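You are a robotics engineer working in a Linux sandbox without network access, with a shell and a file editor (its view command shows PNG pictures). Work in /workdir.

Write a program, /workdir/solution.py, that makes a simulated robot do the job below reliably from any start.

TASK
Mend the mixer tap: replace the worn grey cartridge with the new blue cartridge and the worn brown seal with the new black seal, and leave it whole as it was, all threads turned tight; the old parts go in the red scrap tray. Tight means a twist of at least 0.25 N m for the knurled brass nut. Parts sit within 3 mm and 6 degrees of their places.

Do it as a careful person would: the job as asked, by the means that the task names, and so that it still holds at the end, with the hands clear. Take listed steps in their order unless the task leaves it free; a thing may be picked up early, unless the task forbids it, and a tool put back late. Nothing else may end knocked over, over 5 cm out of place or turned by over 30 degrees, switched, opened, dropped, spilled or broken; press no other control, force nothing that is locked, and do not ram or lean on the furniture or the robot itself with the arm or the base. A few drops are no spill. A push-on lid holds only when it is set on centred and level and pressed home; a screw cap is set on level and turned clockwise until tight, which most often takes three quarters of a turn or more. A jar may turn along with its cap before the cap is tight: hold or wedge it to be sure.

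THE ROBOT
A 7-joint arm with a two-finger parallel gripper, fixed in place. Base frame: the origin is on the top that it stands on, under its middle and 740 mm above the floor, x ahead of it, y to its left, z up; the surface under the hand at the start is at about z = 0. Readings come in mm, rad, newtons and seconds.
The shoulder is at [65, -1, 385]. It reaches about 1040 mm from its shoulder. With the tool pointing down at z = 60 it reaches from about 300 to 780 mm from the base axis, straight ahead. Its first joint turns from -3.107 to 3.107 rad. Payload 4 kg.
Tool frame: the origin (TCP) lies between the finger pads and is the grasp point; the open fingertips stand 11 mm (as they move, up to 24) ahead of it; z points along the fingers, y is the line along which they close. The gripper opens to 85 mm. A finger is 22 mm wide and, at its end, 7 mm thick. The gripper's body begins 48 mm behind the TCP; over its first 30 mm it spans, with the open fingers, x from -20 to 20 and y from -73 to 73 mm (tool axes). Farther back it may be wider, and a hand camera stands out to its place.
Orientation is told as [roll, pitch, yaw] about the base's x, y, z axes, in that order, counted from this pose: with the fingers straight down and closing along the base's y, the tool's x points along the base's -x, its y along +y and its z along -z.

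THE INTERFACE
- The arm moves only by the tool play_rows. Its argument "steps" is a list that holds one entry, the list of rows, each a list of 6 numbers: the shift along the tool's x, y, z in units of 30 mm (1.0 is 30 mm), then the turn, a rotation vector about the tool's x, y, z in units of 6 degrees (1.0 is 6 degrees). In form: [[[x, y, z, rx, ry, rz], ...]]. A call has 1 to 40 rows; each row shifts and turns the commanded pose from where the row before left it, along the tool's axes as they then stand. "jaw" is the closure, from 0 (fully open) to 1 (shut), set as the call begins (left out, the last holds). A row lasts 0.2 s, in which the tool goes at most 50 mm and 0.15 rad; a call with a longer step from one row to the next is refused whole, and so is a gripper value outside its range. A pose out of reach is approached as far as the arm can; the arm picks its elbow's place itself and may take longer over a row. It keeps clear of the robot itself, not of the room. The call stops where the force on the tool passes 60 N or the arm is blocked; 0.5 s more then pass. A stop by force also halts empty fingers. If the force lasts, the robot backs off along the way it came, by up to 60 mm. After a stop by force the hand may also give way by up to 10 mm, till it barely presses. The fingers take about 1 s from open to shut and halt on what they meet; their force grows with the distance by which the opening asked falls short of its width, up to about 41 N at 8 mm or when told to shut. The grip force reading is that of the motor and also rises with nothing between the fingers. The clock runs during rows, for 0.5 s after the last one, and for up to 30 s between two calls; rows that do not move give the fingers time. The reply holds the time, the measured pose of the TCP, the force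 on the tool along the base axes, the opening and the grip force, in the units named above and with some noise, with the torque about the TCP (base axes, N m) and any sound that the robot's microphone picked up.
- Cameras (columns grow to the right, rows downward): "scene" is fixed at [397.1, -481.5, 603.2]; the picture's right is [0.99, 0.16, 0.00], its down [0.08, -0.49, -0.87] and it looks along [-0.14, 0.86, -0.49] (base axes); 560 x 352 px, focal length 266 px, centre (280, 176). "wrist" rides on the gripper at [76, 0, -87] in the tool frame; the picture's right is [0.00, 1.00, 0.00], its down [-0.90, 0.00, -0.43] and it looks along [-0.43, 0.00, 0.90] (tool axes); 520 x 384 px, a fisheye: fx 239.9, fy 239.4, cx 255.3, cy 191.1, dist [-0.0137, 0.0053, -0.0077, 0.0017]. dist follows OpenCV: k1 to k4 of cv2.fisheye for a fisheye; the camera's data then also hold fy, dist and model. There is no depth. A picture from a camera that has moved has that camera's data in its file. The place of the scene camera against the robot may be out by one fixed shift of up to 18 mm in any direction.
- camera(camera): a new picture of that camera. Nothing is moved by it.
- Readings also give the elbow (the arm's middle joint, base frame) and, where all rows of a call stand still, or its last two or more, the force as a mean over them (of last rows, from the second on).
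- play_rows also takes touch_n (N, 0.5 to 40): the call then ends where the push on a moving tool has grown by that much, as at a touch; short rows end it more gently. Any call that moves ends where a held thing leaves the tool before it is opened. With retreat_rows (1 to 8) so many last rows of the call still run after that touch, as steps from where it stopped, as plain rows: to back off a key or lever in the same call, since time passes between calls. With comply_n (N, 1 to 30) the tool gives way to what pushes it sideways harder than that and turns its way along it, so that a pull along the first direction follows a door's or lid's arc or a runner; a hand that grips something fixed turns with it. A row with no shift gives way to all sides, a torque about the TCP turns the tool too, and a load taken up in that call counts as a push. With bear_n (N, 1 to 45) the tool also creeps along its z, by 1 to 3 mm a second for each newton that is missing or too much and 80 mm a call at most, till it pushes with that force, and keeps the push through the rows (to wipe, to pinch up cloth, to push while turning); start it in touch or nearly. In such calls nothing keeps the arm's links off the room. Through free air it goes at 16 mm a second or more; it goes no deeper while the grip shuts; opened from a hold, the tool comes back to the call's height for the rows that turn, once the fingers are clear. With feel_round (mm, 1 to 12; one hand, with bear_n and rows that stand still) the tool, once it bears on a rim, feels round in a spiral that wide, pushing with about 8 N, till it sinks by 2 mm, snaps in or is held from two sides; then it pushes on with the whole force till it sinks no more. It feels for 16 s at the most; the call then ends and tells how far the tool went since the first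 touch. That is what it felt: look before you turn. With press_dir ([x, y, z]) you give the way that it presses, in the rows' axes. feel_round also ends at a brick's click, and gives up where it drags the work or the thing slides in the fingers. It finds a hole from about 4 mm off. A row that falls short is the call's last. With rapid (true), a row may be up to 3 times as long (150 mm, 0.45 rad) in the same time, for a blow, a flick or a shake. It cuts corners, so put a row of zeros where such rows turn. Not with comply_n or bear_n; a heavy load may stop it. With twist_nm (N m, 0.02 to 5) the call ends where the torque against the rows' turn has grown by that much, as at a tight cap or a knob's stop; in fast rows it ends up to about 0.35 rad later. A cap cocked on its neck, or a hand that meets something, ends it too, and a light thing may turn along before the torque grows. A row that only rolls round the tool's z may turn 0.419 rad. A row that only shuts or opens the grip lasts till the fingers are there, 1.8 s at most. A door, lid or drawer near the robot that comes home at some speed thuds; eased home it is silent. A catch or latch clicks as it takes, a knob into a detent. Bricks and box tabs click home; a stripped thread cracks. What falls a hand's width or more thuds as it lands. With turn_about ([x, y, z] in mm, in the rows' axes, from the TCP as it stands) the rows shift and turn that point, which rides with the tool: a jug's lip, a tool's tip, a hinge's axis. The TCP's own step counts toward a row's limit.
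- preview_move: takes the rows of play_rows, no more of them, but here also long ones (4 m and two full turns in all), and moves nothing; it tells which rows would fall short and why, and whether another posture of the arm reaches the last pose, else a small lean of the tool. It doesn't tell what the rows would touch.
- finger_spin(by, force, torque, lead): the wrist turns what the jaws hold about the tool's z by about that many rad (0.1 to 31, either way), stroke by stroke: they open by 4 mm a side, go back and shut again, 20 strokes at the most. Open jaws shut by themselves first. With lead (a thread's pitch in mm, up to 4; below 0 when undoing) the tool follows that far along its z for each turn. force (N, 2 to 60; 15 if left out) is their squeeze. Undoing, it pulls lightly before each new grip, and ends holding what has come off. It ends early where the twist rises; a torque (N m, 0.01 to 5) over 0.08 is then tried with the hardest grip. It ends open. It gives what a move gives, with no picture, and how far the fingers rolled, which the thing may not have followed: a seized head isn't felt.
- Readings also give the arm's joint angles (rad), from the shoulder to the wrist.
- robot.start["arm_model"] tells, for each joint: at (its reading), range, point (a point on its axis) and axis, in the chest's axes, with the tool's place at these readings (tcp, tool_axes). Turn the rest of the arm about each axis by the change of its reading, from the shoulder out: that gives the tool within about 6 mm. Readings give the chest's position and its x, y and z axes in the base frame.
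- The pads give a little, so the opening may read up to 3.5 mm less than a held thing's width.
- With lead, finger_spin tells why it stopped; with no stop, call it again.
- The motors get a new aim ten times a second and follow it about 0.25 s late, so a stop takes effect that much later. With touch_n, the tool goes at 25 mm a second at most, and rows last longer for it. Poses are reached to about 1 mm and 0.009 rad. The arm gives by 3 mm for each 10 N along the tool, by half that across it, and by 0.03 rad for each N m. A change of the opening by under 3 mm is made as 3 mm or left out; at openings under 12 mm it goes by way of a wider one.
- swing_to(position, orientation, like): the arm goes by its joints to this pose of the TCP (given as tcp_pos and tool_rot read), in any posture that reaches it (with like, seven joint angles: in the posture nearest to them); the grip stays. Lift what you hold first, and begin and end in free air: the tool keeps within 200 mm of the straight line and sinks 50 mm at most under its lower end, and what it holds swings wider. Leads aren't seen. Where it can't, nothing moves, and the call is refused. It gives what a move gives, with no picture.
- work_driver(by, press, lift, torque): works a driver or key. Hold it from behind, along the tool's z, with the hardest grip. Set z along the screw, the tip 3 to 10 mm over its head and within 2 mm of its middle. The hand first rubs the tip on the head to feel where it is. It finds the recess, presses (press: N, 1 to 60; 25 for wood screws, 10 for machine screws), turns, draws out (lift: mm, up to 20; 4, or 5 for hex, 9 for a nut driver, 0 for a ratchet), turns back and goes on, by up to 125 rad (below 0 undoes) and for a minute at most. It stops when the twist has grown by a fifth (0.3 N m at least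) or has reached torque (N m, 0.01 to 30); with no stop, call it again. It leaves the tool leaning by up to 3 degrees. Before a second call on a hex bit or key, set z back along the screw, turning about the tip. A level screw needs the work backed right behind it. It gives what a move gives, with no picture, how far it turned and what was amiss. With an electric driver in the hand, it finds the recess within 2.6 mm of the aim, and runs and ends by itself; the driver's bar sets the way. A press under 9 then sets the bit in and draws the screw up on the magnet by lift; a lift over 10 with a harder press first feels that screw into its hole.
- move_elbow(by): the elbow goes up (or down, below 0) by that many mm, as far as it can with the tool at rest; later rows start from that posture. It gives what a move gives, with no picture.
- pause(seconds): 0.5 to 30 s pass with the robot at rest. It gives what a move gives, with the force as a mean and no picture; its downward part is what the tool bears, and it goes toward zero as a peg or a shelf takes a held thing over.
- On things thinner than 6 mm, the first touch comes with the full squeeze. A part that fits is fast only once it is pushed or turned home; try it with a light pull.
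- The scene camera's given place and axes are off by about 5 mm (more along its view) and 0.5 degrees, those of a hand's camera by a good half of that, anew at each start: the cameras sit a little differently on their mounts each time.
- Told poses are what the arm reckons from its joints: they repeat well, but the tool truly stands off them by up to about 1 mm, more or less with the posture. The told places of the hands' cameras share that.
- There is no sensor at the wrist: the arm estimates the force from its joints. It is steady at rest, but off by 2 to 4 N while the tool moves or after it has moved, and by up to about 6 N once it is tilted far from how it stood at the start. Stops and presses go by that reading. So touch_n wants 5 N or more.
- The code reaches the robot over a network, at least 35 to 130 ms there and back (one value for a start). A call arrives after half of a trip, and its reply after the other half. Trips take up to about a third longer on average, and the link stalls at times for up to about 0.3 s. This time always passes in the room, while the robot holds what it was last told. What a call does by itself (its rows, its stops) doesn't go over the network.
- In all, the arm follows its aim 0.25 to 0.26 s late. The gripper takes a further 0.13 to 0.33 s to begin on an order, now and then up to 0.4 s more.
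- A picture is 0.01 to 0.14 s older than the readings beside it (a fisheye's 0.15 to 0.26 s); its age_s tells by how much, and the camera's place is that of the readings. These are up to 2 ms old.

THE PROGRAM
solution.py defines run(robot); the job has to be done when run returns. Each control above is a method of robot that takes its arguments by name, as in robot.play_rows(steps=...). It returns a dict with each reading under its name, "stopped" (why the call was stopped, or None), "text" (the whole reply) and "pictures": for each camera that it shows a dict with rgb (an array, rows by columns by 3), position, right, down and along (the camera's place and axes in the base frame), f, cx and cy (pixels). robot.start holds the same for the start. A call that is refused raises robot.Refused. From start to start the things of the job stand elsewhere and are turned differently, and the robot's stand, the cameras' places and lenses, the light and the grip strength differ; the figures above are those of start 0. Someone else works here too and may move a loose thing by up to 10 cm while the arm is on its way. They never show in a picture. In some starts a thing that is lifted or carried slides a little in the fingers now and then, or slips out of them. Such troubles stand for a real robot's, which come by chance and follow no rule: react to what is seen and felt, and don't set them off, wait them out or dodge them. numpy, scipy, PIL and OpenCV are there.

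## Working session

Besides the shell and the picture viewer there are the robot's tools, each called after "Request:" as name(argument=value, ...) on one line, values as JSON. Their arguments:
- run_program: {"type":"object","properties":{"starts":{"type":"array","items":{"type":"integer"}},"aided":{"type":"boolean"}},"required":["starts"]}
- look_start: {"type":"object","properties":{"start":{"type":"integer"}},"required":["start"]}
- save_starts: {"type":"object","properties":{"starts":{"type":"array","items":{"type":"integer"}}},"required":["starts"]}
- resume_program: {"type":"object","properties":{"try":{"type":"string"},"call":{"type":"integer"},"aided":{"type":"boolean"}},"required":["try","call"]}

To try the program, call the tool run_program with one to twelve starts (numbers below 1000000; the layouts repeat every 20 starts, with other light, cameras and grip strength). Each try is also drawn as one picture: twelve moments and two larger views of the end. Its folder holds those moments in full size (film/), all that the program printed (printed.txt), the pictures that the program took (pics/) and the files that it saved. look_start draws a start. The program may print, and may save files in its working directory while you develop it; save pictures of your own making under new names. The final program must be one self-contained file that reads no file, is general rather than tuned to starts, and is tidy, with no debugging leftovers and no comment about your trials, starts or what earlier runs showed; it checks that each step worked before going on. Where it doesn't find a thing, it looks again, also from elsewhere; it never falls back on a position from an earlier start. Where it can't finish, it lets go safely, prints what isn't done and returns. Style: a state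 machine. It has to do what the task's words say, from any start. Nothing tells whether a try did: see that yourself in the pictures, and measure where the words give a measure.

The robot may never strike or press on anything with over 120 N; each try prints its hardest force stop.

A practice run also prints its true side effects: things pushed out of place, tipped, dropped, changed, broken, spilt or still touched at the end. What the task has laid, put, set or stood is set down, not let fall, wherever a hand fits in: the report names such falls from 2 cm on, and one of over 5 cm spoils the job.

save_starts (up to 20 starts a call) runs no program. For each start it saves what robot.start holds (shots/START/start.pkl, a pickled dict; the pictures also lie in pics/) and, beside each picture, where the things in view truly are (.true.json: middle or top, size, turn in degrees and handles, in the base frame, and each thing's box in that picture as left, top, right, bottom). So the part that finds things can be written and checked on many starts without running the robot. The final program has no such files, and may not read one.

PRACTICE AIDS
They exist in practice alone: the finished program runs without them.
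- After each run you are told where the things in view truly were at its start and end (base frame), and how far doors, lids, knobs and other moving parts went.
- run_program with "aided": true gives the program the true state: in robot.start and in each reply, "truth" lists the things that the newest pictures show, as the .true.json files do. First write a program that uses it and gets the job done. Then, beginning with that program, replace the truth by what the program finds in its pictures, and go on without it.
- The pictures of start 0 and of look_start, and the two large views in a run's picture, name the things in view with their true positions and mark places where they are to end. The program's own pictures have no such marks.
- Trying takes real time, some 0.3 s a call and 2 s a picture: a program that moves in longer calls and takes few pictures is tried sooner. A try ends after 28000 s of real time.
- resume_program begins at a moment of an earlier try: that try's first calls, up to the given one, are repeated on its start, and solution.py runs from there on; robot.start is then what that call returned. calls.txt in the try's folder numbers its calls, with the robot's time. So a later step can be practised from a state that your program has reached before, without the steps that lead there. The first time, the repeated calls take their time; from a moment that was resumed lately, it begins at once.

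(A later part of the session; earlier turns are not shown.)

```bash
cd /workdir/dev; cat p_repair.py
```

```text
# ---------------------------------------------------------------- the workplace

SURE = 0.2      # a likeness at which a search ends at once
LIKELY = 0.12   # the least at which a thing counts as found
FAINT = 0.08    # the least at which a thing counts as being where it was
LOOSE = 46.0    # a height that clears a part which someone has moved


class Bench:
    """What is known of the workplace, and the moves and looks that rest on it."""

    def __init__(self, arm):
        self.arm = arm
        self.mount, self.white = np.zeros(6), white_of(arm.reply["pictures"]["wrist"])
        self.tap, self.parts = make_tap(), make_parts()
        self.scrap_tray, self.spares_tray = make_tray("scrap tray", "red"), make_tray("spares tray", "grey")
        self.clutter = None
        self.yaw = 0.0              # the hand's yaw for work on the tap: the camera over the spout
        self.load = np.zeros((0, 3))    # the points of what the hand holds, in the tool's frame

    def known(self, things, but=None):
        return [thing for thing in things if thing.pose is not None and thing is not but]

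    def chart(self, but=None, margin=0.0):
        things = [self.tap, self.scrap_tray, self.spares_tray, *self.parts]
        return self.clutter.including(self.known(things, but), margin)

    def floor_at(self, point):
        """The height of the level top (table, plate or tray) under the point."""
        for thing in self.known([self.tap, self.scrap_tray, self.spares_tray]):
            corner, height = (PLATE, PLATE[2]) if thing is self.tap else (TRAY, TRAY_FLOOR)
            if (np.abs(apply(np.linalg.inv(thing.pose), point)) < corner)[:2].all():
                return height
        return 0.0

    def near_tap(self, part):
        return apart(part.last_seen, self.tap.pose[:3, 3]) < 45

    def on_tap(self, part):
        return part.pose is not None and part.pose[2, 3] > 45 and apart(part.pose[:3, 3], self.tap.pose[:3, 3]) < 25

    def in_scrap_tray(self, part):
        points = apply(relative(self.scrap_tray.pose, part.pose), part.shape.hull)
        return (np.abs(points[:, :2]) < TRAY[:2]).all() and points[:, 2].min() < TRAY_FLOOR + 5

    def seat_of(self, part):
        return shifted(self.tap.pose, part.seat * Z)

    def over_tap(self, height, swing=0.0):
        return frame(self.tap.pose[:3, 3] + height * Z, attitude(self.yaw + swing))

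    def as_in_tap(self, part):
        """The part with only those of its edges that the tap leaves to be seen."""
        shape, cartridge = part.shape.screened(self.tap.shape, -part.seat), self.parts[-2]
        if part.shape is not cartridge.shape:
            shape = shape.screened(cartridge.shape, cartridge.seat - part.seat)
        return replace(part, shape=shape)

    # ------------------------------------------------------------ moving

    def way_to(self, goal):
        """The poses to the goal over all that is in the way; a held part is kept low."""
        arm = self.arm
        margin, step = (16, 18) if arm.holding else (20, 35)
        poses = [arm.aim, *arm.line(arm.aim, goal, step)]
        if self.clutter is None:
            return [leaned_into_reach(pose) for pose in poses[1:]]
        points = np.vstack([hand_points(round(arm.opening)), self.load[:len(self.load) * arm.holding]])
        chart = self.chart(margin=margin)
        if apart(goal[:3, 3], arm.aim[:3, 3]) > 20:
            chart.heights = np.maximum(chart.heights, LOOSE - margin)
        needed = np.array([pose[2, 3] + margin - chart.clearance(apply(pose, points)) for pose in poses])
        heights = np.maximum(maximum_filter1d(needed, 3), [pose[2, 3] for pose in poses])
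        if arm.holding:
            heights[1:-1] = np.maximum(maximum_filter1d(needed, 3), min(arm.aim[2, 3], goal[2, 3]))[1:-1]
        heights = np.minimum(np.maximum.accumulate(heights), np.maximum.accumulate(heights[::-1])[::-1])
        corners = [leaned_into_reach(shifted(pose, (z - pose[2, 3]) * Z)) for pose, z in zip(poses, heights)]
        return [pose for start, end in zip([arm.aim, *corners], [*corners, goal])
                if not np.allclose(start, end, atol=0.02) for pose in arm.line(start, end, 1.3 * step, 0.148)]

    def travel(self, goal):
        """Go to the goal; where the arm gets stuck on the way, go on high up, by the joints."""
        arm = self.arm
        if not arm.holding and arm.height > 200 and arm.askew > 0.6:
            arm.raise_elbow()
        for _ in range(2):
            if arm.follow(self.way_to(goal)) or np.linalg.norm((arm.tool - goal)[:3, 3]) < 10:
                return
            arm.move(raised(arm.aim))
            if arm.height > HIGH - 50:
                arm.swing(raised(goal))
        raise Stuck("the hand does not get to where it is needed")

    def lookout(self, spot, height, backs=(0,), not_along=np.zeros(3)):
        """Free poses over the spot, all at one yaw, each so far back that the camera comes nearer."""
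        chart, best = self.chart(margin=12), (math.inf, None)
        from_tap = np.linalg.inv(self.tap.pose)
        patch = apply(from_tap, spot * [1, 1, 0]) + grid([-15, 0, 15], [-15, 0, 15], [10])
        for swing in np.arange(-4, 4) * math.pi / 4:
            rotation, poses = attitude(self.yaw + swing), []
            cost = 30 * abs(swing) + 200 * abs(rotation[:, 0] @ not_along)
            for back in backs:
                pose = leaned_into_reach(frame([*spot[:2], height] - back * rotation[:, 0], rotation))
                lift = max(0.0, 12 - chart.clearance(apply(pose, hand_points(WIDE_OPEN))))
                pose = leaned_into_reach(shifted(pose, lift * Z))
                seen = self.tap.shape.in_sight(patch, apply(from_tap @ pose, CAMERA)).mean()
                cost += lift + 300 * angle_between(pose[:3, 2], -Z) - 100 * seen - 1000 * in_reach(pose)
                poses.append(pose)
            best = min(best, (cost, poses), key=first)
        return best[1]

    # ------------------------------------------------------------ looking

    def look(self, tool=None):
        """A view from that pose, or from where the hand is, without the fingers."""
        if tool is not None:
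            self.travel(tool)
        view = View(self.arm.picture(), self.mount, self.white)
        return view.without(clouds(self.arm.tool, finger_boxes(self.arm.opening)))

    def look_past_load(self, spot, yaw):
        """A view of a spot on the table while the hand holds a part."""
        rotation = attitude(yaw)
        tool = frame([*spot[:2], LOOSE + self.load[:, 2].max() + 6] - 45 * rotation[:, 0], rotation)
        points = np.vstack([self.load, hand_points(round(self.arm.opening))])
        lift = max(0.0, 16 - self.chart(margin=10).clearance(apply(leaned_into_reach(tool), points)))
        with suppress(Stuck):
            self.travel(leaned_into_reach(shifted(tool, lift * Z)))
        return self.look().without([apply(self.arm.tool, self.load)])

    def is_bare(self, view, tool):
        """Whether the view shows only table or tray where the tool is to put its load down."""
        points = apply(tool, np.vstack([self.load, hand_points(round(self.arm.opening + PLAY))]))
        pixels = view.project(np.unique(np.round(points[points[:, 2] < 40] / 3) * [3, 3, 0], axis=0))
        return sample(view.open - view.mask("green", "red"), pixels).mean() < 0.06

    def looks(self, tools):
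        """The views from those of the poses that the hand gets to."""
        views = []
        for tool in tools:
            with suppress(Stuck):
                views.append(self.look(tool))
        return views

    def others(self, part, alike_only=True):
        """The clouds of points of the tap and of the other things that could be taken for the part."""
        hull = self.tap.shape.hull[self.tap.shape.hull[:, 2] > PLATE[2] + 1]
        found = [apply(self.tap.pose, hull[(hull[:, 1] < -26) == spout]) for spout in (True, False)]
        for thing in self.known([self.tap, self.scrap_tray, self.spares_tray, *self.parts], part):
            if alike_only and set(part.colours).isdisjoint(thing.colours) and not (part.flat and thing.flat):
                continue
            if thing is self.tap:
                found += clouds(thing.pose, walls(PLATE, 1) + [(head - 4, head + 4) for head in SCREWS])
            elif thing in self.parts:
                found.append(apply(thing.pose, thing.shape.hull))
            else:
                found += clouds(thing.pose, walls(TRAY))
        return found

    def follow(self, thing, view):
        """Find the thing again where it was or near there; the result tells how far it has moved."""
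        steps, reach, least = ([0], 20, SURE) if thing in self.parts else ([-70, 0, 70], 40, LIKELY)
        pose = refine(thing, [view], thing.pose, SLIDING)
        score = likeness(thing, [view], pose)
        if score < 0.25:
            floor = apply(pose, thing.shape.hull)[:, 2].min()
            spots = thing.place * [1, 1, 0] + grid(steps, steps, [floor])
            other = refine(thing, [view], candidates(thing, view, spots, reach, [pose[2, :3]])[0][1], SLIDING)
            if likeness(thing, [view], other) > max(1.4 * score, least):
                pose = other
            elif score < least:
                return 0.0
        moved, thing.pose = apart(pose[:3, 3], thing.pose[:3, 3]), pose
        return moved

    def examine(self, part, spot):
        """The certainty and pose of the part near a spot on the table, and the views of it.

        Unless it is plainly seen to stand on its foot or its top, it is looked at from two sides.
        """
        score, pose, views, side = 0.0, None, [], np.zeros(3)
        for backs in ((85, -10), (40, -40)):
            tools = self.lookout(spot, min(2 * part.radius, 70) + 55, backs, side)
            for view in self.looks(tools):
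                for thing in self.known([self.scrap_tray, self.spares_tray, *self.parts], part):
                    if not views and not self.on_tap(thing) and apart(thing.place, spot) < thing.radius + 55:
                        self.follow(thing, view)
                views.append(view.without(self.others(part)))
            spot = np.array([*spot[:2], self.floor_at(spot)])
            score, pose = identify(part, views, [spot], 25, part.ups() + part.leans(), self.floor_at)
            if score < FAINT or (score > 1.4 * SURE and abs(pose[2, 2]) > 0.999):
                break
            spot, side = apply(pose, part.middle), tools[0][:3, 0]
            if self.clutter.at(spot) > 30:
                return 0.0, None, views
        return score, pose, views

    def examine_tap(self, part):
        """The same for a part that may be caught on the tap, at any height."""
        views = self.looks(self.lookout(self.tap.pose[:3, 3], 190, (90, -10)))
        spots = [self.tap.pose[:3, 3] + z * Z for z in spread(part.seat, STEM_TOP, 12)]
        score, pose = identify(self.as_in_tap(part), views, spots, 8, [Z, turn(0.4 * X) @ Z])
        return score * self.on_tap(replace(part, pose=pose)), pose, views

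    def glimpses(self, part, view):
        """The spots on the table at which the part seems to lie, in a wide view."""
        def possible(spot):
            return self.clutter.at(spot) < 40 and apart(spot, view.eye) < 400 and 150 < apart(spot, SHOULDER) < 900

        white = self.known([self.tap, self.spares_tray]) if "grey" in part.colours else []
        ground = self.clutter.including(white)
        spots = [spot for spot in likely_spots(part, view, ground) if possible(spot)][:10]
        for thing in white:
            spots += filter(possible, apply(thing.pose, grid([-54, -18, 18, 54], [-38, 0, 38], [0])))
        spots = [spot + self.floor_at(spot) * Z for spot in spots]
        found = [(score, pose) for score, pose in candidates(part, view, spots, 22, part.ups())
                 if score > 0.04 and possible(apply(pose, part.middle))]
        return [apply(pose, part.middle) for _, pose in distinct(part, found, 3, 30)]

    def sightings(self, part, last_seen):
        """The glimpses of the part from one place after another."""
        places = [(0, -150), (250, -100), (-250, -100), (120, 30), (-120, 30), (450, -100), (-450, -100)]
        places = sorted((apply(self.tap.pose, [x, y, 0]) for x, y in places), key=lambda p: apart(p, last_seen))
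        tried = []
        for place in [last_seen, *places]:
            out = (place - SHOULDER) * [1, 1, 0]
            place = SHOULDER + unit(out) * np.clip(np.linalg.norm(out), 300, 680)
            for view in self.looks(self.lookout(place, 240)):
                for spot in self.glimpses(part, view.without(self.others(part))):
                    if all(apart(spot, other) > 15 for other in tried):
                        tried.append(spot)
                        yield spot

    def findings(self, part):
        """The results of looking for the part at one spot after another, first where it was."""
        if self.near_tap(part):
            yield self.examine_tap(part)
        if part.pose is not None and not self.on_tap(part):
            yield self.examine(part, part.place)
        for spot in self.sightings(part, part.last_seen):
            yield self.examine(part, spot)

    def search(self, part, missed):
        """Find the part, doubting the places where a grip has missed it; the result is its views."""
        best = (0.0, None, [])
        for score, pose, views in self.findings(part):
            if score > LIKELY:
                place = apply(pose, part.middle)
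                score *= 0.75 ** sum(apart(place, other) < 15 for other in missed)
                if part.pose is not None and apart(place, part.place) < 6:
                    score *= SURE / LIKELY
                best = max(best, (score, pose, views), key=first)
                if score > SURE:
                    break
        if best[1] is None:
            raise Failed(f"the {part.name} is not to be found")
        _, part.pose, views = best
        return views


# ---------------------------------------------------------------- the job

ASIDE, SCRAP, FITTED = "set aside", "in the scrap tray", "fitted"
THREAD = 6.0            # the nut's travel on its thread
PITCH = 1.5
TIGHT = 0.35            # N m, with a margin over the 0.25 asked for
SQUASH = 11.0           # by how much a seal is squeezed; it still passes the stem then
PUSH = 30.0             # N, to press a part home
TRIES = 9               # grips for one step


class Repair:
    """The state machine. Each state is a method that does its work and returns the next state."""

    def __init__(self, robot):
        self.arm = Arm(robot)
        self.bench = Bench(self.arm)
        handle, shroud, nut, ring, old_seal, old_cartridge, new_cartridge, new_seal = self.bench.parts
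        self.nut, self.cartridges = nut, (old_cartridge, new_cartridge)
        scrapping = [(old_seal, SCRAP), (old_cartridge, SCRAP)]
        self.steps = ([(part, ASIDE) for part in (handle, shroud, nut, ring)] + scrapping
< truncated lines 284-428 >
...h.search(part, self.missed)
            self.seated = np.linalg.norm((part.pose - bench.seat_of(part))[:3, 3]) < 3 and tilt_of(part.pose) < 0.12
        if self.seated:
            part.pose = bench.seat_of(part)
        if self.goal == ASIDE:
            done = not bench.on_tap(part)
        else:
            done = part in self.placed and (self.seated if self.goal == FITTED else bench.in_scrap_tray(part))
        if done:
            print(f"The {part.name} is {self.goal}.")
            self.steps.pop(0)
            return self.begin_step
        self.tries += 1
        if self.tries > TRIES:
            raise Failed(f"the {part.name} does not get {self.goal}")
        return self.press if self.only_to_fasten and part is not self.nut else self.take

    def plan_set_down(self, held, grip, position, taken=()):
        """The tool's poses at which the held part can be let go on the table or in the scrap tray."""
        part, bench = self.part, self.bench
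        if self.goal == SCRAP:
            spots, floor = apply(bench.scrap_tray.pose, grid(spread(-40, 40, 10), spread(-24, 24, 12), [0])), TRAY_FLOOR
            margins = (12, 5, 0)
        else:
            spots, floor = apply(bench.tap.pose, grid(spread(-320, 320, 20), spread(-300, 0, 20), [0])), 0.0
            spots = [spot for spot in spots if 330 < apart(spot, SHOULDER) < 660]
            margins = (24, 10)
        spots = [(apart(spot, position) + sum(10 * max(0, 70 - apart(spot, other)) for other in taken), spot)
                 for spot in spots]
        for margin in margins:
            chart = bench.chart(part, margin)
            free = [(cost, spot) for cost, spot in spots if chart.at(spot) <= floor]
            yield from set_downs(part, held, grip, free, floor, chart)

    def choose_grip(self):
        part, bench = self.part, self.bench
        yaw = self.yaws.get(part, bench.yaw) if not (part.symmetry or bench.on_tap(part)) else bench.yaw
        if part.symmetry and tilt_of(part.pose) < 0.5:
            yaw += wrap((heading(part.pose[:3, 0]) - heading(bench.tap.pose[:3, 0])) * math.tau / part.symmetry
                        ) * part.symmetry / math.tau
        yaw += len(self.missed) * math.pi / 3 * (not self.seated)
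        for grip in grips(part, yaw, self.goal == FITTED, bench.chart(part)):
            plans = self.plan_set_down(relative(grip.tool, part.pose), grip, part.place)
            if self.seated or next(plans, None) is not None:
                return grip
        return None

    def depth_of(self, held):
        """How far the hand has to draw back till its fingertips are clear of the part."""
        return fingertips(0) - apply(held, self.part.shape.hull)[:, 2].min() + 12

    def take(self):
        """Grip the part, after a last look from close by."""
        part, arm, bench = self.part, self.arm, self.bench
        grip = self.choose_grip()
        if grip is None or (len(self.missed) >= 3 and not bench.on_tap(part)):
            return self.drag
        held = relative(grip.tool, part.pose)
        back = -max(self.depth_of(held), 40) * grip.tool[:3, 2]
        arm.jaws(grip.opening)
        bench.travel(shifted(grip.tool, back))
        if angle_between(back, Z) < SQUARE:
            arm.raise_elbow()
        arm.settle(shifted(grip.tool, back))
        if not bench.on_tap(part):
            view = bench.look().without(bench.others(part))
            if likeness(part, [view], refine(part, [view], part.pose, SLIDING)) < FAINT and not self.missed:
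                self.missed.append(part.place)
                return self.locate
            pose = refine(part, [*self.views, view, view], part.pose, SLIDING)
            grip.tool = shifted(grip.tool, apply(pose, grip.point) - apply(part.pose, grip.point))
            part.pose = pose
        arm.move(grip.tool, 5, touch_n=12)
        if np.linalg.norm((arm.tool - grip.tool)[:3, 3]) < 3:
            arm.settle(grip.tool)
            held = relative(arm.tool, part.pose)
            arm.jaws(part.width - SQUASH if part.soft and not bench.on_tap(part) else 0, True)
            if (10 if part.soft else grip.width - 4) < arm.opening < grip.width + 2.5:
                self.grip, self.held = grip, shifted(held, -apply(held, grip.point) * Y)
                bench.load = apply(self.held, part.shape.hull)
                self.placed.discard(part)
                if part is self.nut and bench.on_tap(part):
                    return self.tighten if self.only_to_fasten else self.unscrew
                return self.lift
            arm.jaws(grip.opening)
        arm.move(shifted(grip.tool, back))
        self.missed.append(part.place)
        return self.locate

    def drag(self):
        """The fingers do not get round the part: draw it into the open under their tips."""
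        part, arm, bench = self.part, self.arm, self.bench
        tool, shift = next(drags(part, bench.yaw, bench.chart(part)), (None, None))
        if tool is None or bench.on_tap(part):
            raise Failed(f"there is no room to grip the {part.name}")
        arm.jaws(0)
        bench.travel(shifted(tool, 15 * Z))
        arm.settle(arm.aim)
        arm.move(tool, 2, touch_n=7)
        arm.bear(6)
        arm.shift(shift, 3, bear_n=6)
        arm.aim, self.missed = arm.tool, []
        arm.shift(20 * Z, 8)
        part.pose = shifted(part.pose, shift / 2)
        return self.locate

    def regrip(self, tool):
        """Open, swing round to that pose and grip the nut again."""
        if self.arm.holding:
            self.arm.jaws(self.part.width + PLAY)
        self.arm.roll(even_steps(twist_of(tool) - twist_of(self.arm.aim), 0.41))
        self.arm.settle(tool)
        self.arm.jaws(0, True)

    def unscrew(self):
        """Undo the nut by half turns, till it follows a light pull."""
        arm, bench = self.arm, self.bench
        low, _ = self.stroke_ends()
        self.tight = False
        height, lowest = arm.aim[2, 3], self.part.seat + self.held[2, 3]
        needed = round(2 * (lowest + THREAD - height) / PITCH) + 1 if height < lowest + THREAD - 2 else 0
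        for stroke in range(needed + 6):
            if stroke >= needed:
                if arm.shift(9 * Z, 3, touch_n=14):
                    arm.roll(even_steps(twist_of(bench.over_tap(height)) - twist_of(arm.aim), 0.3), 3)
                    return self.lift
                arm.move(shifted(arm.aim, (height - arm.aim[2, 3]) * Z))
            self.regrip(bench.over_tap(height, low))
            rise = np.clip(lowest + THREAD - height, 0, PITCH / 2)
            arm.roll(even_steps(math.pi, 0.3), rise)
            height += rise
        raise Failed("the nut does not come off")

    def lift(self):
        """Draw the part off the tap, or off the table, and choose where it goes."""
        part, arm, bench = self.part, self.arm, self.bench
        to_tap = (self.goal == FITTED and self.grip.width == part.width
                  and angle_between(self.held[:3, 2], -Z) < SQUARE and abs(self.held[0, 3]) < 5)
        if to_tap:
            self.as_gripped = fit_in_hand(part, bench.look(), arm.tool, self.held, arm.opening)
        on_tap, part.pose = bench.on_tap(part), None
        if on_tap:
            drawn = arm.shift(22 * Z, 4)
            if drawn and part.soft and self.seated:
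                self.grip_deeper()
            if not (drawn and arm.move(shifted(arm.aim, max(0, self.entry() - (arm.aim @ self.held)[2, 3]) * Z), 8)):
                return self.release
        return self.fit if to_tap else self.set_down

    def grip_deeper(self):
        """A seal that is off its seat goes oval and would spring from the fingertips."""
        arm = self.arm
        arm.jaws(self.part.width + 9)
        arm.settle(shifted(arm.aim, -12 * Z))
        arm.jaws(self.part.width - SQUASH, True)
        self.held = shifted(self.held, -9 * Z)

    def entry(self):
        """The height at which the part's foot is clear of the tap."""
        return 7 + (self.bench.tap.shape.height if self.part in self.cartridges else STEM_TOP)

    def set_down(self):
        """Put the part on a free spot of the table, or in the scrap tray, till it touches."""
        arm, bench = self.arm, self.bench
        position, taken = arm.aim[:3, 3], []
        for _ in range(5):
            plans = islice(self.plan_set_down(self.held, self.grip, position, taken), 40)
            tool = next((tool for tool in plans if angle_between(tool[:3, 2], -Z) < 0.3
                         or arm.can_follow(arm.line(arm.aim, tool, 200, 0.3))), None)
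            if tool is None:
                raise Failed(f"there is no room to set the {self.part.name} down")
            spot = apply(tool @ self.held, self.part.middle)
            view = bench.look_past_load(spot, yaw_and_lean(tool)[0])
            if self.goal == SCRAP and bench.follow(bench.scrap_tray, view) > 4:
                continue
            if bench.is_bare(view.without(bench.others(self.part, False)), tool):
                break
            taken.append(spot)
        bench.travel(shifted(tool, 12 * Z))
        arm.move(shifted(tool, -12 * Z), 2, touch_n=7)
        arm.ease_off()
        if self.goal == SCRAP:
            self.placed.add(self.part)
        return self.release

    def release(self):
        arm = self.arm
        self.part.pose, self.yaws[self.part] = arm.tool @ self.held, yaw_and_lean(arm.aim)[0]
        arm.jaws(self.grip.width + PLAY)
        arm.shift(-self.depth_of(self.held) * arm.aim[:3, 2], 12)
        return self.locate

    def recover(self):
        """The part has slipped out: let it come to rest and look for it from there."""
        arm = self.arm
        print(f"The {self.part.name} has slipped out of the fingers.")
        self.part.pose, self.part.lost_at = None, arm.tool[:3, 3]
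        self.placed.discard(self.part)
        arm.jaws(self.grip.width + PLAY)
        arm.shift(50 * Z)
        arm.reply = arm.robot.pause(seconds=2)
        return self.locate

    # ------------------------------------------------------------ putting together

    def tool_for(self, height):
        """The tool's pose that holds the part over its seat, with its foot at that height."""
        part, bench = self.part, self.bench
        seat = shifted(bench.tap.pose, height * Z)
        held = turned(self.held, turn(turn_onto(self.held[:3, 2], -Z)), apply(self.held, part.waist * Z))
        off = wrap(bench.yaw - yaw_and_lean(seat @ np.linalg.inv(held))[0])
        swings = np.arange(-2, 3) * part.symmetry if part.symmetry else [off]
        tools = [seat @ frame(rotation=turn(swing * Z)) @ np.linalg.inv(held) for swing in swings]
        tool = min(tools, key=lambda tool: abs(wrap(yaw_and_lean(tool)[0] - bench.yaw)) + 9 * (not in_reach(tool)))
        return frame(tool[:3, 3], attitude(yaw_and_lean(tool)[0]))

    def fit(self):
        """Bring the part over the tap, see that it has not slid, and press it home."""
        part, arm, bench = self.part, self.arm, self.bench
        bench.travel(self.tool_for(self.entry()))
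        (before, clear), (now, score) = self.as_gripped, fit_in_hand(
            part, bench.look(), arm.tool, self.held, arm.opening)
        if (abs(now[0] - before[0]) > 1.8 or score < 0.35 * clear) and self.slides < 2:
            self.slides += 1
            return self.set_down
        if part in self.cartridges:
            self.held = self.held @ frame(rotation=turn((now[2] + before[2]) / 2 * Z))
        arm.settle(self.tool_for(self.entry()), 0.45)
        home = self.tool_for(part.seat + THREAD * (part is self.nut))[2, 3]
        threaded = home + (NECK_TOP - 3 - part.seat if part.flat else 5)
        for width in (2, 3, 4):
            arm.shift((home - 3 - arm.aim[2, 3]) * Z, 3, touch_n=10)
            if arm.height > home + 1.5:
                arm.bear(PUSH / 2, feel_round=width)
            if arm.height > home + 1.5 and part.symmetry:
                arm.bear(12, np.repeat([0.03, -0.03, 0.03], [4, 8, 4]))
            if arm.height < threaded:
                arm.ease_off()
                return self.tighten if part is self.nut else self.press
        arm.move(self.tool_for(self.entry()), 5)
        return self.set_down

    def tighten(self):
        """Screw the nut down by half turns; once it resists, a slow turn has to meet the twist again."""
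        arm, bench = self.arm, self.bench
        _, high = self.stroke_ends()
        lowest = self.part.seat + self.held[2, 3]
        height = lowest + THREAD * (not self.only_to_fasten)
        for _ in range(16):
            self.regrip(bench.over_tap(height, high))
            sink = min(PITCH / 2, height - lowest)
            arm.roll(even_steps(-math.pi, 0.3), -sink - 0.5, twist_nm=1.1 * TIGHT)
            height -= sink
            if arm.stopped:
                self.regrip(bench.over_tap(height, high))
                arm.roll(even_steps(-0.6, 0.04), twist_nm=TIGHT)
                self.tight = "torque" in arm.stopped
                if self.tight:
                    break
        return self.press

    def press(self):
        """Press the part home with the fingertips, which also feel whether it is at its height."""
        part, arm, bench = self.part, self.arm, self.bench
        opening = 0 if part.symmetry else 25
        home = part.top + fingertips(opening)
        part.pose, self.pressed = bench.seat_of(part), True
        arm.jaws(part.width + PLAY)
        arm.aim = arm.tool
        arm.move(bench.over_tap(max(home + 8, STEM_TOP + 20)), 12)
        arm.jaws(opening)
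        arm.settle(arm.aim)
        arm.move(bench.over_tap(home - 6), 3, touch_n=10)
        for force in (PUSH, 1.5 * PUSH):
            arm.bear(force, [0] * 8)
            if arm.height < home + 0.8:
                break
        if -3.5 < arm.height - home < 1.8:
            self.placed.add(part)
        arm.ease_off()
        arm.shift(1.5 * Z)
        arm.jaws(WIDE_OPEN)
        arm.aim = arm.tool
        arm.move(bench.over_tap(170), 12)
        return self.locate

    # ------------------------------------------------------------ the end

    def let_go(self):
        """Lower what is still held till it touches, and open the fingers."""
        arm = self.arm
        if arm.holding:
            arm.holding = False
            arm.shift(-arm.aim[2, 3] * Z, 5, touch_n=8)
            arm.ease_off()
            arm.jaws(self.grip.width + PLAY)
            arm.shift(-self.depth_of(self.held) * arm.aim[:3, 2], 12)
        return self.withdraw

    def withdraw(self):
        self.arm.move(raised(self.arm.aim))
        return self.report

    def report(self):
        left = [f"{part.name} {goal}" for part, goal in dict.fromkeys(self.steps)
                if goal != SCRAP or part not in self.placed or part is self.part]
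        if not self.tight:
            left.append("nut shown to be tight")
        print(f"Not done: {'; '.join(left)}." if left else "The tap is mended.")


def run(robot):
    Repair(robot).run()
```

```bash
cd /workdir/dev; sed -n 282,430p p_repair.py
```

```text
        scrapping = [(old_seal, SCRAP), (old_cartridge, SCRAP)]
        self.steps = ([(part, ASIDE) for part in (handle, shroud, nut, ring)] + scrapping
                      + [(part, FITTED) for part in (new_cartridge, new_seal, ring, nut, shroud, handle)]
                      + scrapping)
        self.placed = set()         # the parts that were set down, or pressed home, where they belong
        self.yaws = {}              # the hand's yaw as it set each part down
        self.tries = self.slides = 0
        self.missed, self.views = [], []
        self.seated = self.pressed = self.tight = False
        self.grip = self.held = self.as_gripped = None

    @property
    def part(self):
        return self.steps[0][0]

    @property
    def goal(self):
        return self.steps[0][1]

    @property
    def only_to_fasten(self):
        return self.goal == FITTED and self.seated and not self.pressed

    def run(self):
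        state = self.find_tap
        while state:
            try:
                state = state()
            except Slipped:
                state = self.recover
            except Exception as reason:
                print(f"Stopped: {reason}.")
                state = self.report if state in (self.let_go, self.withdraw) else self.let_go

    # ------------------------------------------------------------ getting ready

    def find_tap(self):
        """Look round for the red tray, and for the tap near it."""
        arm, bench = self.arm, self.bench
        tap, tray = bench.tap, bench.scrap_tray
        arm.move(raised(arm.aim))
        bearing, twist = heading(wrist_of(arm.aim)), np.clip(arm.reply["joint angles"][6], -2.4, 2.4)

        def over(point, yaw=None):
            yaw = heading(point - SHOULDER) - math.pi + twist if yaw is None else yaw
            return leaned_into_reach(frame([*point[:2], HIGH], attitude(yaw)))

        swings = np.clip(bearing + np.array([0, -0.7, -1.4, -2.1, -1.0, 0.0, 0.7, 1.4, 2.1]), -2, 2)
        for place in [arm.aim[:3, 3], *(SHOULDER + 500 * level(swing) for swing in swings)]:
            view = bench.look(over(place))
            for _, pose in candidates(tray, view, likely_spots(tray, view)[:3], 40)[:1]:
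                view = bench.look(over(pose[:3, 3]))
                score, tray.pose = candidates(tray, view, [pose[:3, 3]], 70)[0]
                if score < LIKELY:
                    continue
                spots = tray.pose[:3, 3] + grid(spread(-300, 300, 60), spread(-300, 300, 60), [0])
                patches = view.project(spots[:, None] + grid([-20, 0, 20], [-20, 0, 20], [0]))
                spots = [spot for spot, grey in zip(spots, sample(view.mask("grey"), patches).mean(1))
                         if grey > 0.3 and apart(spot, tray.place) < 300]
                for _, pose in distinct(tap, candidates(tap, view, spots, 35), 3, 60):
                    bench.yaw = heading(pose[:3, 0]) + math.pi / 2
                    bench.yaw += math.pi * (abs(twist_of(over(pose[:3, 3], bench.yaw))) > 2.6)
                    self.views = [bench.look(over(apply(pose, -60 * Y), bench.yaw))]
                    score, pose = candidates(tap, self.views[0], [apply(pose, tap.middle * [1, 1, 0])], 35)[0]
                    tap.pose = refine(tap, self.views, pose, SLIDING)
                    if score > 0.15 and find_dots(self.views[0], apply(bench.seat_of(self.part), DOTS), 10)[1] > 0.04:
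                        return self.measure_tap
        raise Failed("the tap is not to be found")

    def stroke_ends(self):
        """The swings from the working yaw between which the wrist can make half a turn."""
        twist = twist_of(self.bench.over_tap(100))
        low = np.clip(twist - math.pi * (twist > 0), -2.6, 2.6 - math.pi) - twist
        return low, low + math.pi

    def measure_tap(self):
        """Look at the tap from several sides, to learn its place and that of the camera."""
        arm, bench = self.arm, self.bench
        near, far = sorted(self.stroke_ends(), key=abs)
        views = []
        for height, share in ((260, 0), (260, 0.5), (260, 1), (165, 1), (165, 0.5), (165, 0)):
            bench.travel(bench.over_tap(height, near + share * (far - near)))
            arm.raise_elbow()
            views.append(bench.look())
        bench.mount, bench.tap.pose, miss = calibrate(views, bench.tap, DOTS + self.part.seat * Z)
        if miss > 0.5:
            self.tries += 1
            if self.tries > 2:
                raise Failed("the views of the tap do not agree")
            return self.find_tap
        bench.yaw += wrap(2 * (heading(bench.tap.pose[:3, 0]) + math.pi / 2 - bench.yaw)) / 2
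        self.views[0].remount(bench.mount)
        self.views += views
        return self.survey

    def survey(self):
        """Note the spares, the trays and the free parts of the table."""
        bench = self.bench
        *fitted, cartridge, seal = bench.parts
        for part in fitted:
            part.pose = bench.seat_of(part)
        cartridge.lost_at = seal.lost_at = apply(bench.tap.pose, -150 * Y)
        bench.follow(bench.scrap_tray, self.views[1])

        def spot_best(thing, spots_in, reach):
            poses = [refine(thing, self.views[:4], pose, SLIDING) for view in self.views[:4]
                     for _, pose in distinct(thing, candidates(thing, view, spots_in(view), reach), 2, 30)]
            score, pose = max([(likeness(thing, self.views[:4], pose), pose) for pose in poses] + [(0, None)],
                              key=first)
            thing.pose = pose if score > 0.06 else None

        spot_best(cartridge, lambda view: likely_spots(cartridge, view)[:8] + TRAY_FLOOR * Z, 30)
        if cartridge.pose is not None:
            spot_best(bench.spares_tray, lambda view: [cartridge.place * [1, 1, 0]], 55)
        if bench.spares_tray.pose is not None:
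            spot_best(seal, lambda view: apply(bench.spares_tray.pose, grid([-35, 35], [0], [TRAY_FLOOR])), 35)
        bench.clutter = Chart(bench.tap.place)
        things = bench.known([bench.tap, bench.scrap_tray, bench.spares_tray, *bench.parts])
        bench.clutter.mark_clutter(self.views, things, bench.tap.pose[:3, 1])
        return self.begin_step

    # ------------------------------------------------------------ one step

    def begin_step(self):
        if not self.steps:
            return self.withdraw
        self.tries = self.slides = 0
        self.missed, self.pressed = [], False
        return self.locate

    def is_seated(self):
        """Look whether the part sits in its place in the tap."""
        part, bench = self.part, self.bench
        bench.travel(bench.over_tap(170))
        self.arm.raise_elbow()
        self.views, shown = [bench.look()], bench.as_in_tap(part)
        pose = refine(shown, self.views, bench.seat_of(part), (0.3, 0.3, 2, 0, 0, 0.1))
        return likeness(shown, self.views, pose) > (SURE if part.shape.shiny else FAINT)

    def locate(self):
        """Find the part, and judge from where it is whether the step is done."""
        part, bench = self.part, self.bench
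        self.arm.jaws(WIDE_OPEN)
        felt_wrong = self.pressed and part not in self.placed
        self.seated = bench.near_tap(part) and not felt_wrong and self.is_seated()
        if not self.seated:
            self.views = bench.search(part, self.missed)
            self.seated = np.linalg.norm((part.pose - bench.seat_of(part))[:3, 3]) < 3 and tilt_of(part.pose) < 0.12
        if self.seated:
```

```bash
cd /workdir/dev; cat p_chart.py p_arm.py
```

```text
# ---------------------------------------------------------------- room to move

class Chart:
    """The heights of what stands on the table round the tap, as seen from above."""

    CELL, HALF = 2.0, 400

    def __init__(self, centre):
        self.corner = centre[:2] - self.CELL * self.HALF
        self.heights = np.zeros((2 * self.HALF, 2 * self.HALF), np.float32)

    def _cells(self, points):
        cells = np.clip(np.round((points[..., :2] - self.corner) / self.CELL), 0, 2 * self.HALF - 1)
        return cells[..., 0].astype(int), cells[..., 1].astype(int)

    def _disc(self, radius):
        return cv2.getStructuringElement(cv2.MORPH_ELLIPSE, (2 * round(radius / self.CELL) + 1,) * 2)

    def at(self, points):
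        return self.heights[self._cells(points)]

    def clearance(self, points):
        return (points[:, 2] - self.at(points)).min()

    def including(self, things, margin=0.0):
        """A chart with these things on it too, and with all on it grown sideways by margin."""
        heights = np.zeros_like(self.heights)
        for thing in things:
            points = apply(thing.pose, thing.shape.skin)
            np.maximum.at(heights, self._cells(points), points[:, 2])
        chart = copy.copy(self)
        heights = np.maximum(self.heights, cv2.morphologyEx(heights, cv2.MORPH_CLOSE, np.ones((3, 3))))
        chart.heights = cv2.dilate(heights, self._disc(margin))
        return chart

    def mark_clutter(self, views, known, behind):
        """Mark where no view shows the bare table or a known thing.

        Such a patch is taken to rise from its rim, and also in the direction behind, like a stand.
        """
        steps = np.arange(2 * self.HALF) * self.CELL
        points = grid(steps, steps, [0]) + [*self.corner, 0]
        free = self.including(known, 8).heights > 0
        for view in views:
            free |= sample(view.mask("green"), view.project(points)).reshape(free.shape) > 0.5
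        clutter = cv2.morphologyEx((~free).astype(np.uint8), cv2.MORPH_OPEN, self._disc(10))
        depth = cv2.distanceTransform(clutter, cv2.DIST_L2, 5) * self.CELL
        offsets = (points - points.mean(0)).reshape(*free.shape, 3)
        front = (offsets @ behind)[(clutter > 0) & (np.linalg.norm(offsets, axis=2) < 330)].min(initial=330)
        depth = np.maximum(depth, offsets @ behind - max(front, 60))
        self.heights = (clutter * np.minimum(15 + 2 * depth, 275)).astype(np.float32)


BITE = 9.0              # how far the fingertips reach past the middle of a grip
PLAY = 14.0             # by how much the fingers open beyond a part's width, where there is room
SQUARE = 0.06           # the greatest slant of a part in the fingers at which it is fitted


@dataclass
class Grip:
    tool: np.ndarray
    point: np.ndarray   # in the part's frame
    width: float
    up: np.ndarray      # the direction in the part's frame that is to point up when it is set down
    play: float = PLAY

    @property
    def opening(self):
        return min(self.width + self.play, WIDE_OPEN)


def next_up(part, tool):
    """The part's direction that is to point up next, on the way to standing upright."""
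    rotation = part.pose[:3, :3]
    if part.flat:
        return Z if rotation[:, 2] @ (tool[:3, 0] * 0.2 - tool[:3, 2]) > 0 else -Z
    if tilt_of(part.pose) < 2.2:
        return Z
    return part.ups()[1] if part.levered else unit(rotation.T @ tool[:3, 0] * [1, 1, 0])


def all_grips(part, yaw, to_stand):
    """The grips with their costs, whether the hand has room or not.

    yaw is the one preferred. If the part is to stand upright afterwards, the hand leans so that as
    much as possible of the turn is already made; grips that can only shift the part cost more.
    """
    rotation, axis = part.pose[:3, :3], part.pose[:3, 2]
    pitches = (0, .05, -.05, .11, -.11, .18, -.18, .3, -.3, .45, -.45)
    for swing, (cost, point, way, width) in product(np.arange(-12, 12) * math.pi / 12, part.holds()):
        across = attitude(yaw + swing)[:, 1]
        closing = unit(across - (across @ axis) * axis if way is None
                       else rotation @ way * (across @ rotation @ way))
        if closing @ across < 0.9 or abs(wrap(heading(closing) - heading(across))) > 0.14:
            continue
        for pitch in pitches:
            ahead = turn(pitch * closing) @ unit(closing[2] * closing - Z)
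            tool = frame(apply(part.pose, point) + (BITE - fingertips(width)) * ahead,
                         np.column_stack([np.cross(closing, ahead), closing, ahead]))
            for extra, up in [(20, rotation[2]), (0, next_up(part, tool))][:1 + to_stand]:
                slant = angle_between(-ahead, rotation @ up)
                if slant < 0.5 or tool[:3, 0] @ rotation @ up > 0.3:
                    extra += 8 * slant + (slant > SQUARE) + 0.5 * abs(swing)
                    yield cost + extra, Grip(tool, point, width, up)


def grips(part, yaw, to_stand, chart):
    """The grips for which the hand has room, the most convenient first."""
    makeshifts = ((0, PLAY, 7, 0), (0.9, PLAY / 2, 7, 0), (4, PLAY / 2, 3, 0),
                  (6, PLAY / 2, 3, 6), (6, PLAY / 2, 3, -6))
    options = [(cost + extra, grip, *rest) for cost, grip in all_grips(part, yaw, to_stand)
               if in_reach(grip.tool) for extra, *rest in makeshifts]
    for _, grip, play, least_bite, aside in sorted(options, key=first):
        grip = replace(grip, tool=grip.tool @ frame(aside * X), play=play)
        hand = np.vstack([hand_points(grip.width + 3), hand_points(grip.opening + play / 5)])
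        lift = max(0.0, 0.7 - chart.clearance(apply(grip.tool, hand)))
        grip.tool = shifted(grip.tool, lift * grip.tool[:3, 2] / grip.tool[2, 2])
        if (BITE - lift >= least_bite / (2.5 if part.flat else 1)
                and chart.clearance(apply(grip.tool, hand)) > 0
                and not part.shape.contains(apply(relative(part.pose, grip.tool), hand), 0).any()):
            yield grip


def set_downs(part, held, grip, spots, floor, chart):
    """The tool's poses that put the held part down on one of the spots, the most convenient first.

    Where grip.up cannot be brought quite upright, the part tips the rest of the way by itself. A part
    that is laid on its side has to point a way from which the hand can stand it up.
    """
    body, yaw = apply(held, part.shape.hull), yaw_and_lean(grip.tool)[0]
    hand = np.vstack([hand_points(grip.width), hand_points(min(grip.width + PLAY + 6, WIDE_OPEN))])
    options = []
    for swing in np.arange(-6, 6) * math.pi / 6:
        lean = turn_onto(attitude(yaw + swing) @ held[:3, :3] @ grip.up, Z)
        needed = np.linalg.norm(lean)
        for angle in {min(needed, most) for most in (1.2, 1.05, 0.9)}:
            rotation = attitude(yaw + swing, unit(lean) * angle)
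            lowest = (body @ rotation[2]).min()
            gap = max(0.0, lowest + 0.7 - (hand @ rotation[2]).min())
            if needed - angle < (0.75 if part.radius < 30 or part.levered else 0.4) and gap < 14:
                offset = [*-(rotation @ apply(held, part.middle))[:2], floor + gap - lowest]
                extra = 20 * abs(swing) + 400 * (needed - angle) + 10 * gap
                options += [(cost + extra, rotation, spot + offset) for cost, spot in spots]
    for _, rotation, position in sorted(options, key=first):
        tool = frame(position, rotation)
        next_tool = frame(position, attitude(heading(-rotation @ held[:3, 2])))
        if (math.hypot(*wrist_of(tool)[:2]) > REACH[0] and in_reach(tool)
                and (abs(grip.up[2]) > 0.7 or abs(twist_of(next_tool)) < 2.2)
                and chart.clearance(apply(tool, body)) > -0.5 < chart.clearance(apply(tool, hand))):
            yield tool


def drags(part, yaw, chart):
    """The poses with the shut fingertips on the part, each with the shift that best frees the part."""
    body, hand = apply(part.pose, part.shape.hull), hand_points(4)
    crowded = chart.including([], 20)
    tops = body[body[:, 2] > chart.including([part], 8).at(body) - 2]
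    tops = sorted(tops, key=lambda top: apart(top, part.place))

    def hindrance(shift):
        blocked = sum((chart.at(body + share * shift) > body[:, 2] + 1).mean() for share in (.2, .5, 1))
        return 5 * blocked + (crowded.at(body + shift) > 8).mean()

    shifts = sorted((35 * level(angle) for angle in np.arange(16) * math.pi / 8), key=hindrance)
    for top, swing, pitch in product(tops[::1 + len(tops) // 20], np.arange(12) * math.pi / 6, (0, 0.3, -0.3)):
        tool = frame(top, attitude(yaw + swing) @ turn(pitch * Y))
        tool = tool @ frame(11 * np.sign(pitch) * X - fingertips(0) * Z)
        for shift in shifts[:3]:
            poses = [shifted(tool, share * shift) for share in (0, 0.5, 1)]
            if all(in_reach(pose) and chart.clearance(apply(pose, hand)) > 0 for pose in poses):
                yield tool, shift


# ---------------------------------------------------------------- the arm

SHOULDER = np.array([60.0, 0.0, 385.0])
UPPER_ARM, FOREARM = 420.5, 314.4
WRIST = 309.5               # how far the wrist lies behind the TCP
REACH = (252.0, 722.0)      # the wrist's least and greatest distance from the shoulder
HIGH = 340.0                # a height at which the hand clears everything


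class Slipped(Exception):
    """The part has left the fingers."""


class Failed(Exception):
    """The job cannot go on."""


class Stuck(Failed):
    """The hand has not got to a pose."""


def attitude(yaw, lean=np.zeros(3)):
    """The tool's axes: fingers down at that yaw, then leaned by a level rotation vector."""
    return turn(lean) @ turn(yaw * Z) @ DOWN


def yaw_and_lean(tool):
    lean = turn_onto(-Z, tool[:3, 2])
    return heading(turn(-lean) @ -tool[:3, 0]), lean


def wrist_of(tool):
    return tool[:3, 3] - WRIST * tool[:3, 2] - SHOULDER


def twist_of(tool):
    """About the angle of the arm's last joint at that pose."""
    return wrap(yaw_and_lean(tool)[0] + math.pi - heading(wrist_of(tool)))


def in_reach(tool):
    """Whether the elbow and the wrist's joints stay off their ends at that pose."""
    wrist = wrist_of(tool)
    length = np.linalg.norm(wrist)
    if not REACH[0] <= length <= REACH[1]:
        return False
    dip = math.acos((length ** 2 + FOREARM ** 2 - UPPER_ARM ** 2) / (2 * length * FOREARM))
    forearm = turn(dip * unit(np.cross(Z, wrist))) @ wrist
    return angle_between(forearm, tool[:3, 2]) < 1.85 and abs(twist_of(tool)) < 2.7


def leaned_into_reach(tool):
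    """The pose, leaned about its TCP as little as the arm needs to get there."""
    for _ in range(60):
        wrist = wrist_of(tool)
        length = np.linalg.norm(wrist)
        if REACH[0] <= length <= REACH[1]:
            break
        way = unit(np.cross(Z, wrist)) * (1 if length < REACH[0] else -1)
        tool = turned(tool, turn(0.01 * way), tool[:3, 3])
    return tool


def raised(tool):
    """The pose over that one at which the hand clears everything."""
    yaw, _ = yaw_and_lean(tool)
    return leaned_into_reach(frame([*tool[:2, 3], max(tool[2, 3], HIGH)], attitude(yaw)))


class Arm:
    """Moves the tool. It keeps the last reply and the pose that the tool was last told (aim)."""

    def __init__(self, robot):
        self.robot, self.reply = robot, robot.start
        self.aim = self.tool
        self.holding = False

    @property
    def tool(self):
        rotation = Rotation.from_euler("xyz", self.reply["tool_rot"]).as_matrix() @ DOWN
        return frame(self.reply["tcp_pos"], rotation)

    @property
    def height(self):
        return self.reply["tcp_pos"][2]

    @property
    def askew(self):
        """How far the arm is from the posture with the elbow straight up."""
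        joints = np.abs(self.reply["joint angles"])
        return max(joints[2], joints[4] / 3)

    @property
    def opening(self):
        return self.reply["width"]

    @property
    def stopped(self):
        return self.reply["stopped"] or ""

    def play(self, rows, **options):
        self.reply = self.robot.play_rows(steps=[np.asarray(rows, float).tolist()], **options)
        if self.holding and ("left the tool" in self.stopped or self.opening < 5):
            self.holding, self.aim = False, self.tool
            raise Slipped

    def line(self, start, goal, step, turn_step=0.14):
        """The poses on the straight way to the goal, turning the way that the last joint can."""
        (yaw, lean), (_, last_lean) = yaw_and_lean(start), yaw_and_lean(goal)
        joint = self.reply["joint angles"][6] if start is self.aim else 0.0
        swing = twist_of(goal) - joint - wrap(twist_of(start) - joint)
        swing += wrap(heading(wrist_of(goal)) - heading(wrist_of(start)))
        shift, leaning = (goal - start)[:3, 3], last_lean - lean
        count = max(np.linalg.norm(shift) / step, (abs(swing) + np.linalg.norm(leaning)) / turn_step)
        return [frame(start[:3, 3] + share * shift, attitude(yaw + share * swing, lean + share * leaning))
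                for share in spread(0, 1, 1 / max(count, 1))[1:]]

    def rows_through(self, poses):
        steps = [relative(a, b) for a, b in zip([self.aim, *poses], poses)]
        return [[*step[:3, 3] / 30, *Rotation.from_matrix(step[:3, :3]).as_rotvec() / math.radians(6)]
                for step in steps]

    def follow(self, poses, **options):
        """Go through the poses; the result tells whether the tool got to the last one."""
        for start in range(0, len(poses), 40):
            some = poses[start:start + 40]
            self.play(self.rows_through(some), **options)
            if self.stopped or "out of reach" in self.reply["text"]:
                way = unit((some[-1] - self.aim)[:3, 3])
                on_line = shifted(self.aim, way * (way @ (self.tool - self.aim)[:3, 3]))
                self.aim = on_line if "row's line" in self.stopped else self.tool
                return False
            self.aim = some[-1]
        return True

    def move(self, goal, step=30.0, **options):
        """Go straight to the goal; a part that is left behind on purpose does not end the move."""
        arrived = self.follow(self.line(self.aim, goal, step), **options)
        if "left the tool" in self.stopped:
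            arrived = self.follow(self.line(self.aim, goal, step), **options)
        return arrived

    def shift(self, shift, step=30.0, **options):
        return self.move(shifted(self.aim, shift), step, **options)

    def settle(self, goal, tolerance=0.9):
        """Go to the goal and take out what friction in the joints leaves over."""
        if not np.allclose(goal, self.aim, atol=1e-3):
            self.move(goal)
        for _ in range(4):
            miss = relative(goal, self.tool)
            angles = Rotation.from_matrix(miss[:3, :3]).as_rotvec()
            if np.abs(miss[:3, 3]).max() < tolerance and np.abs(angles).max() < 0.01:
                break
            self.aim = goal @ frame(0.8 * miss[:3, 3], turn(0.8 * angles))
            self.move(goal)

    def roll(self, angles, rise=0.0, **options):
        """Turn the downward tool anticlockwise, as seen from above, and lift it meanwhile."""
        self.play([[0, 0, -rise / 30 / len(angles), 0, 0, -angle / math.radians(6)] for angle in angles], **options)
        self.aim = self.tool if self.stopped else self.aim @ frame(-rise * Z, turn(-sum(angles) * Z))

    def bear(self, force, twists=(0, 0, 0), **options):
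        """Push along the tool with that force, while it turns about its axis by these angles."""
        before = self.tool
        self.play([[0, 0, 0, 0, 0, twist / math.radians(6)] for twist in twists], bear_n=force, **options)
        self.aim = shifted(self.aim, (self.tool - before)[:3, 3])

    def ease_off(self):
        """Draw back till the tool barely presses."""
        for _ in range(3):
            push = -self.tool[:3, 2] @ self.reply["ft_force"]
            if push > 4:
                self.follow(self.line(self.aim, shifted(self.aim, -0.4 * push * self.aim[:3, 2]), 4))

    def jaws(self, opening, holding=False):
        self.holding = False
        self.play([[0] * 6], jaw=float(np.clip(1 - opening / WIDE_OPEN, 0, 1)))
        self.holding = holding

    def can_follow(self, poses):
        steps = [np.asarray(self.rows_through(poses)).tolist()]
        return not self.robot.preview_move(steps=steps).get("would fall short")

    def swing(self, goal):
        """Go to the goal by the joints, ending with the elbow up, if the arm can."""
        like = [heading(wrist_of(goal)), 0.7, 0.0, 1.6, 0.0, 0.85, twist_of(goal)]
        orientation = Rotation.from_matrix(goal[:3, :3] @ DOWN).as_euler("xyz")
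        try:
            self.reply = self.robot.swing_to(position=goal[:3, 3].tolist(),
                                             orientation=orientation.tolist(), like=like)
        except self.robot.Refused:
            return False
        self.aim = self.tool if self.stopped else goal
        return True

    def raise_elbow(self):
        """Bring the elbow back up after rolls have swung it aside, so that poses repeat well.

        A wide swing takes the tool far off its place on the way, and so is made high up.
        """
        aim = self.aim
        if self.askew > 0.3:
            self.reply = self.robot.move_elbow(by=300)
        if self.askew > 0.4:
            if self.move(raised(aim)):
                self.swing(self.aim)
            self.move(aim)
        elif self.askew > 0.12:
            self.swing(aim)

    def picture(self):
        """A picture from the hand's camera, once the arm has come to rest."""
        self.play([[0] * 6])
        return self.robot.camera(camera="wrist")["pictures"]["wrist"]
```

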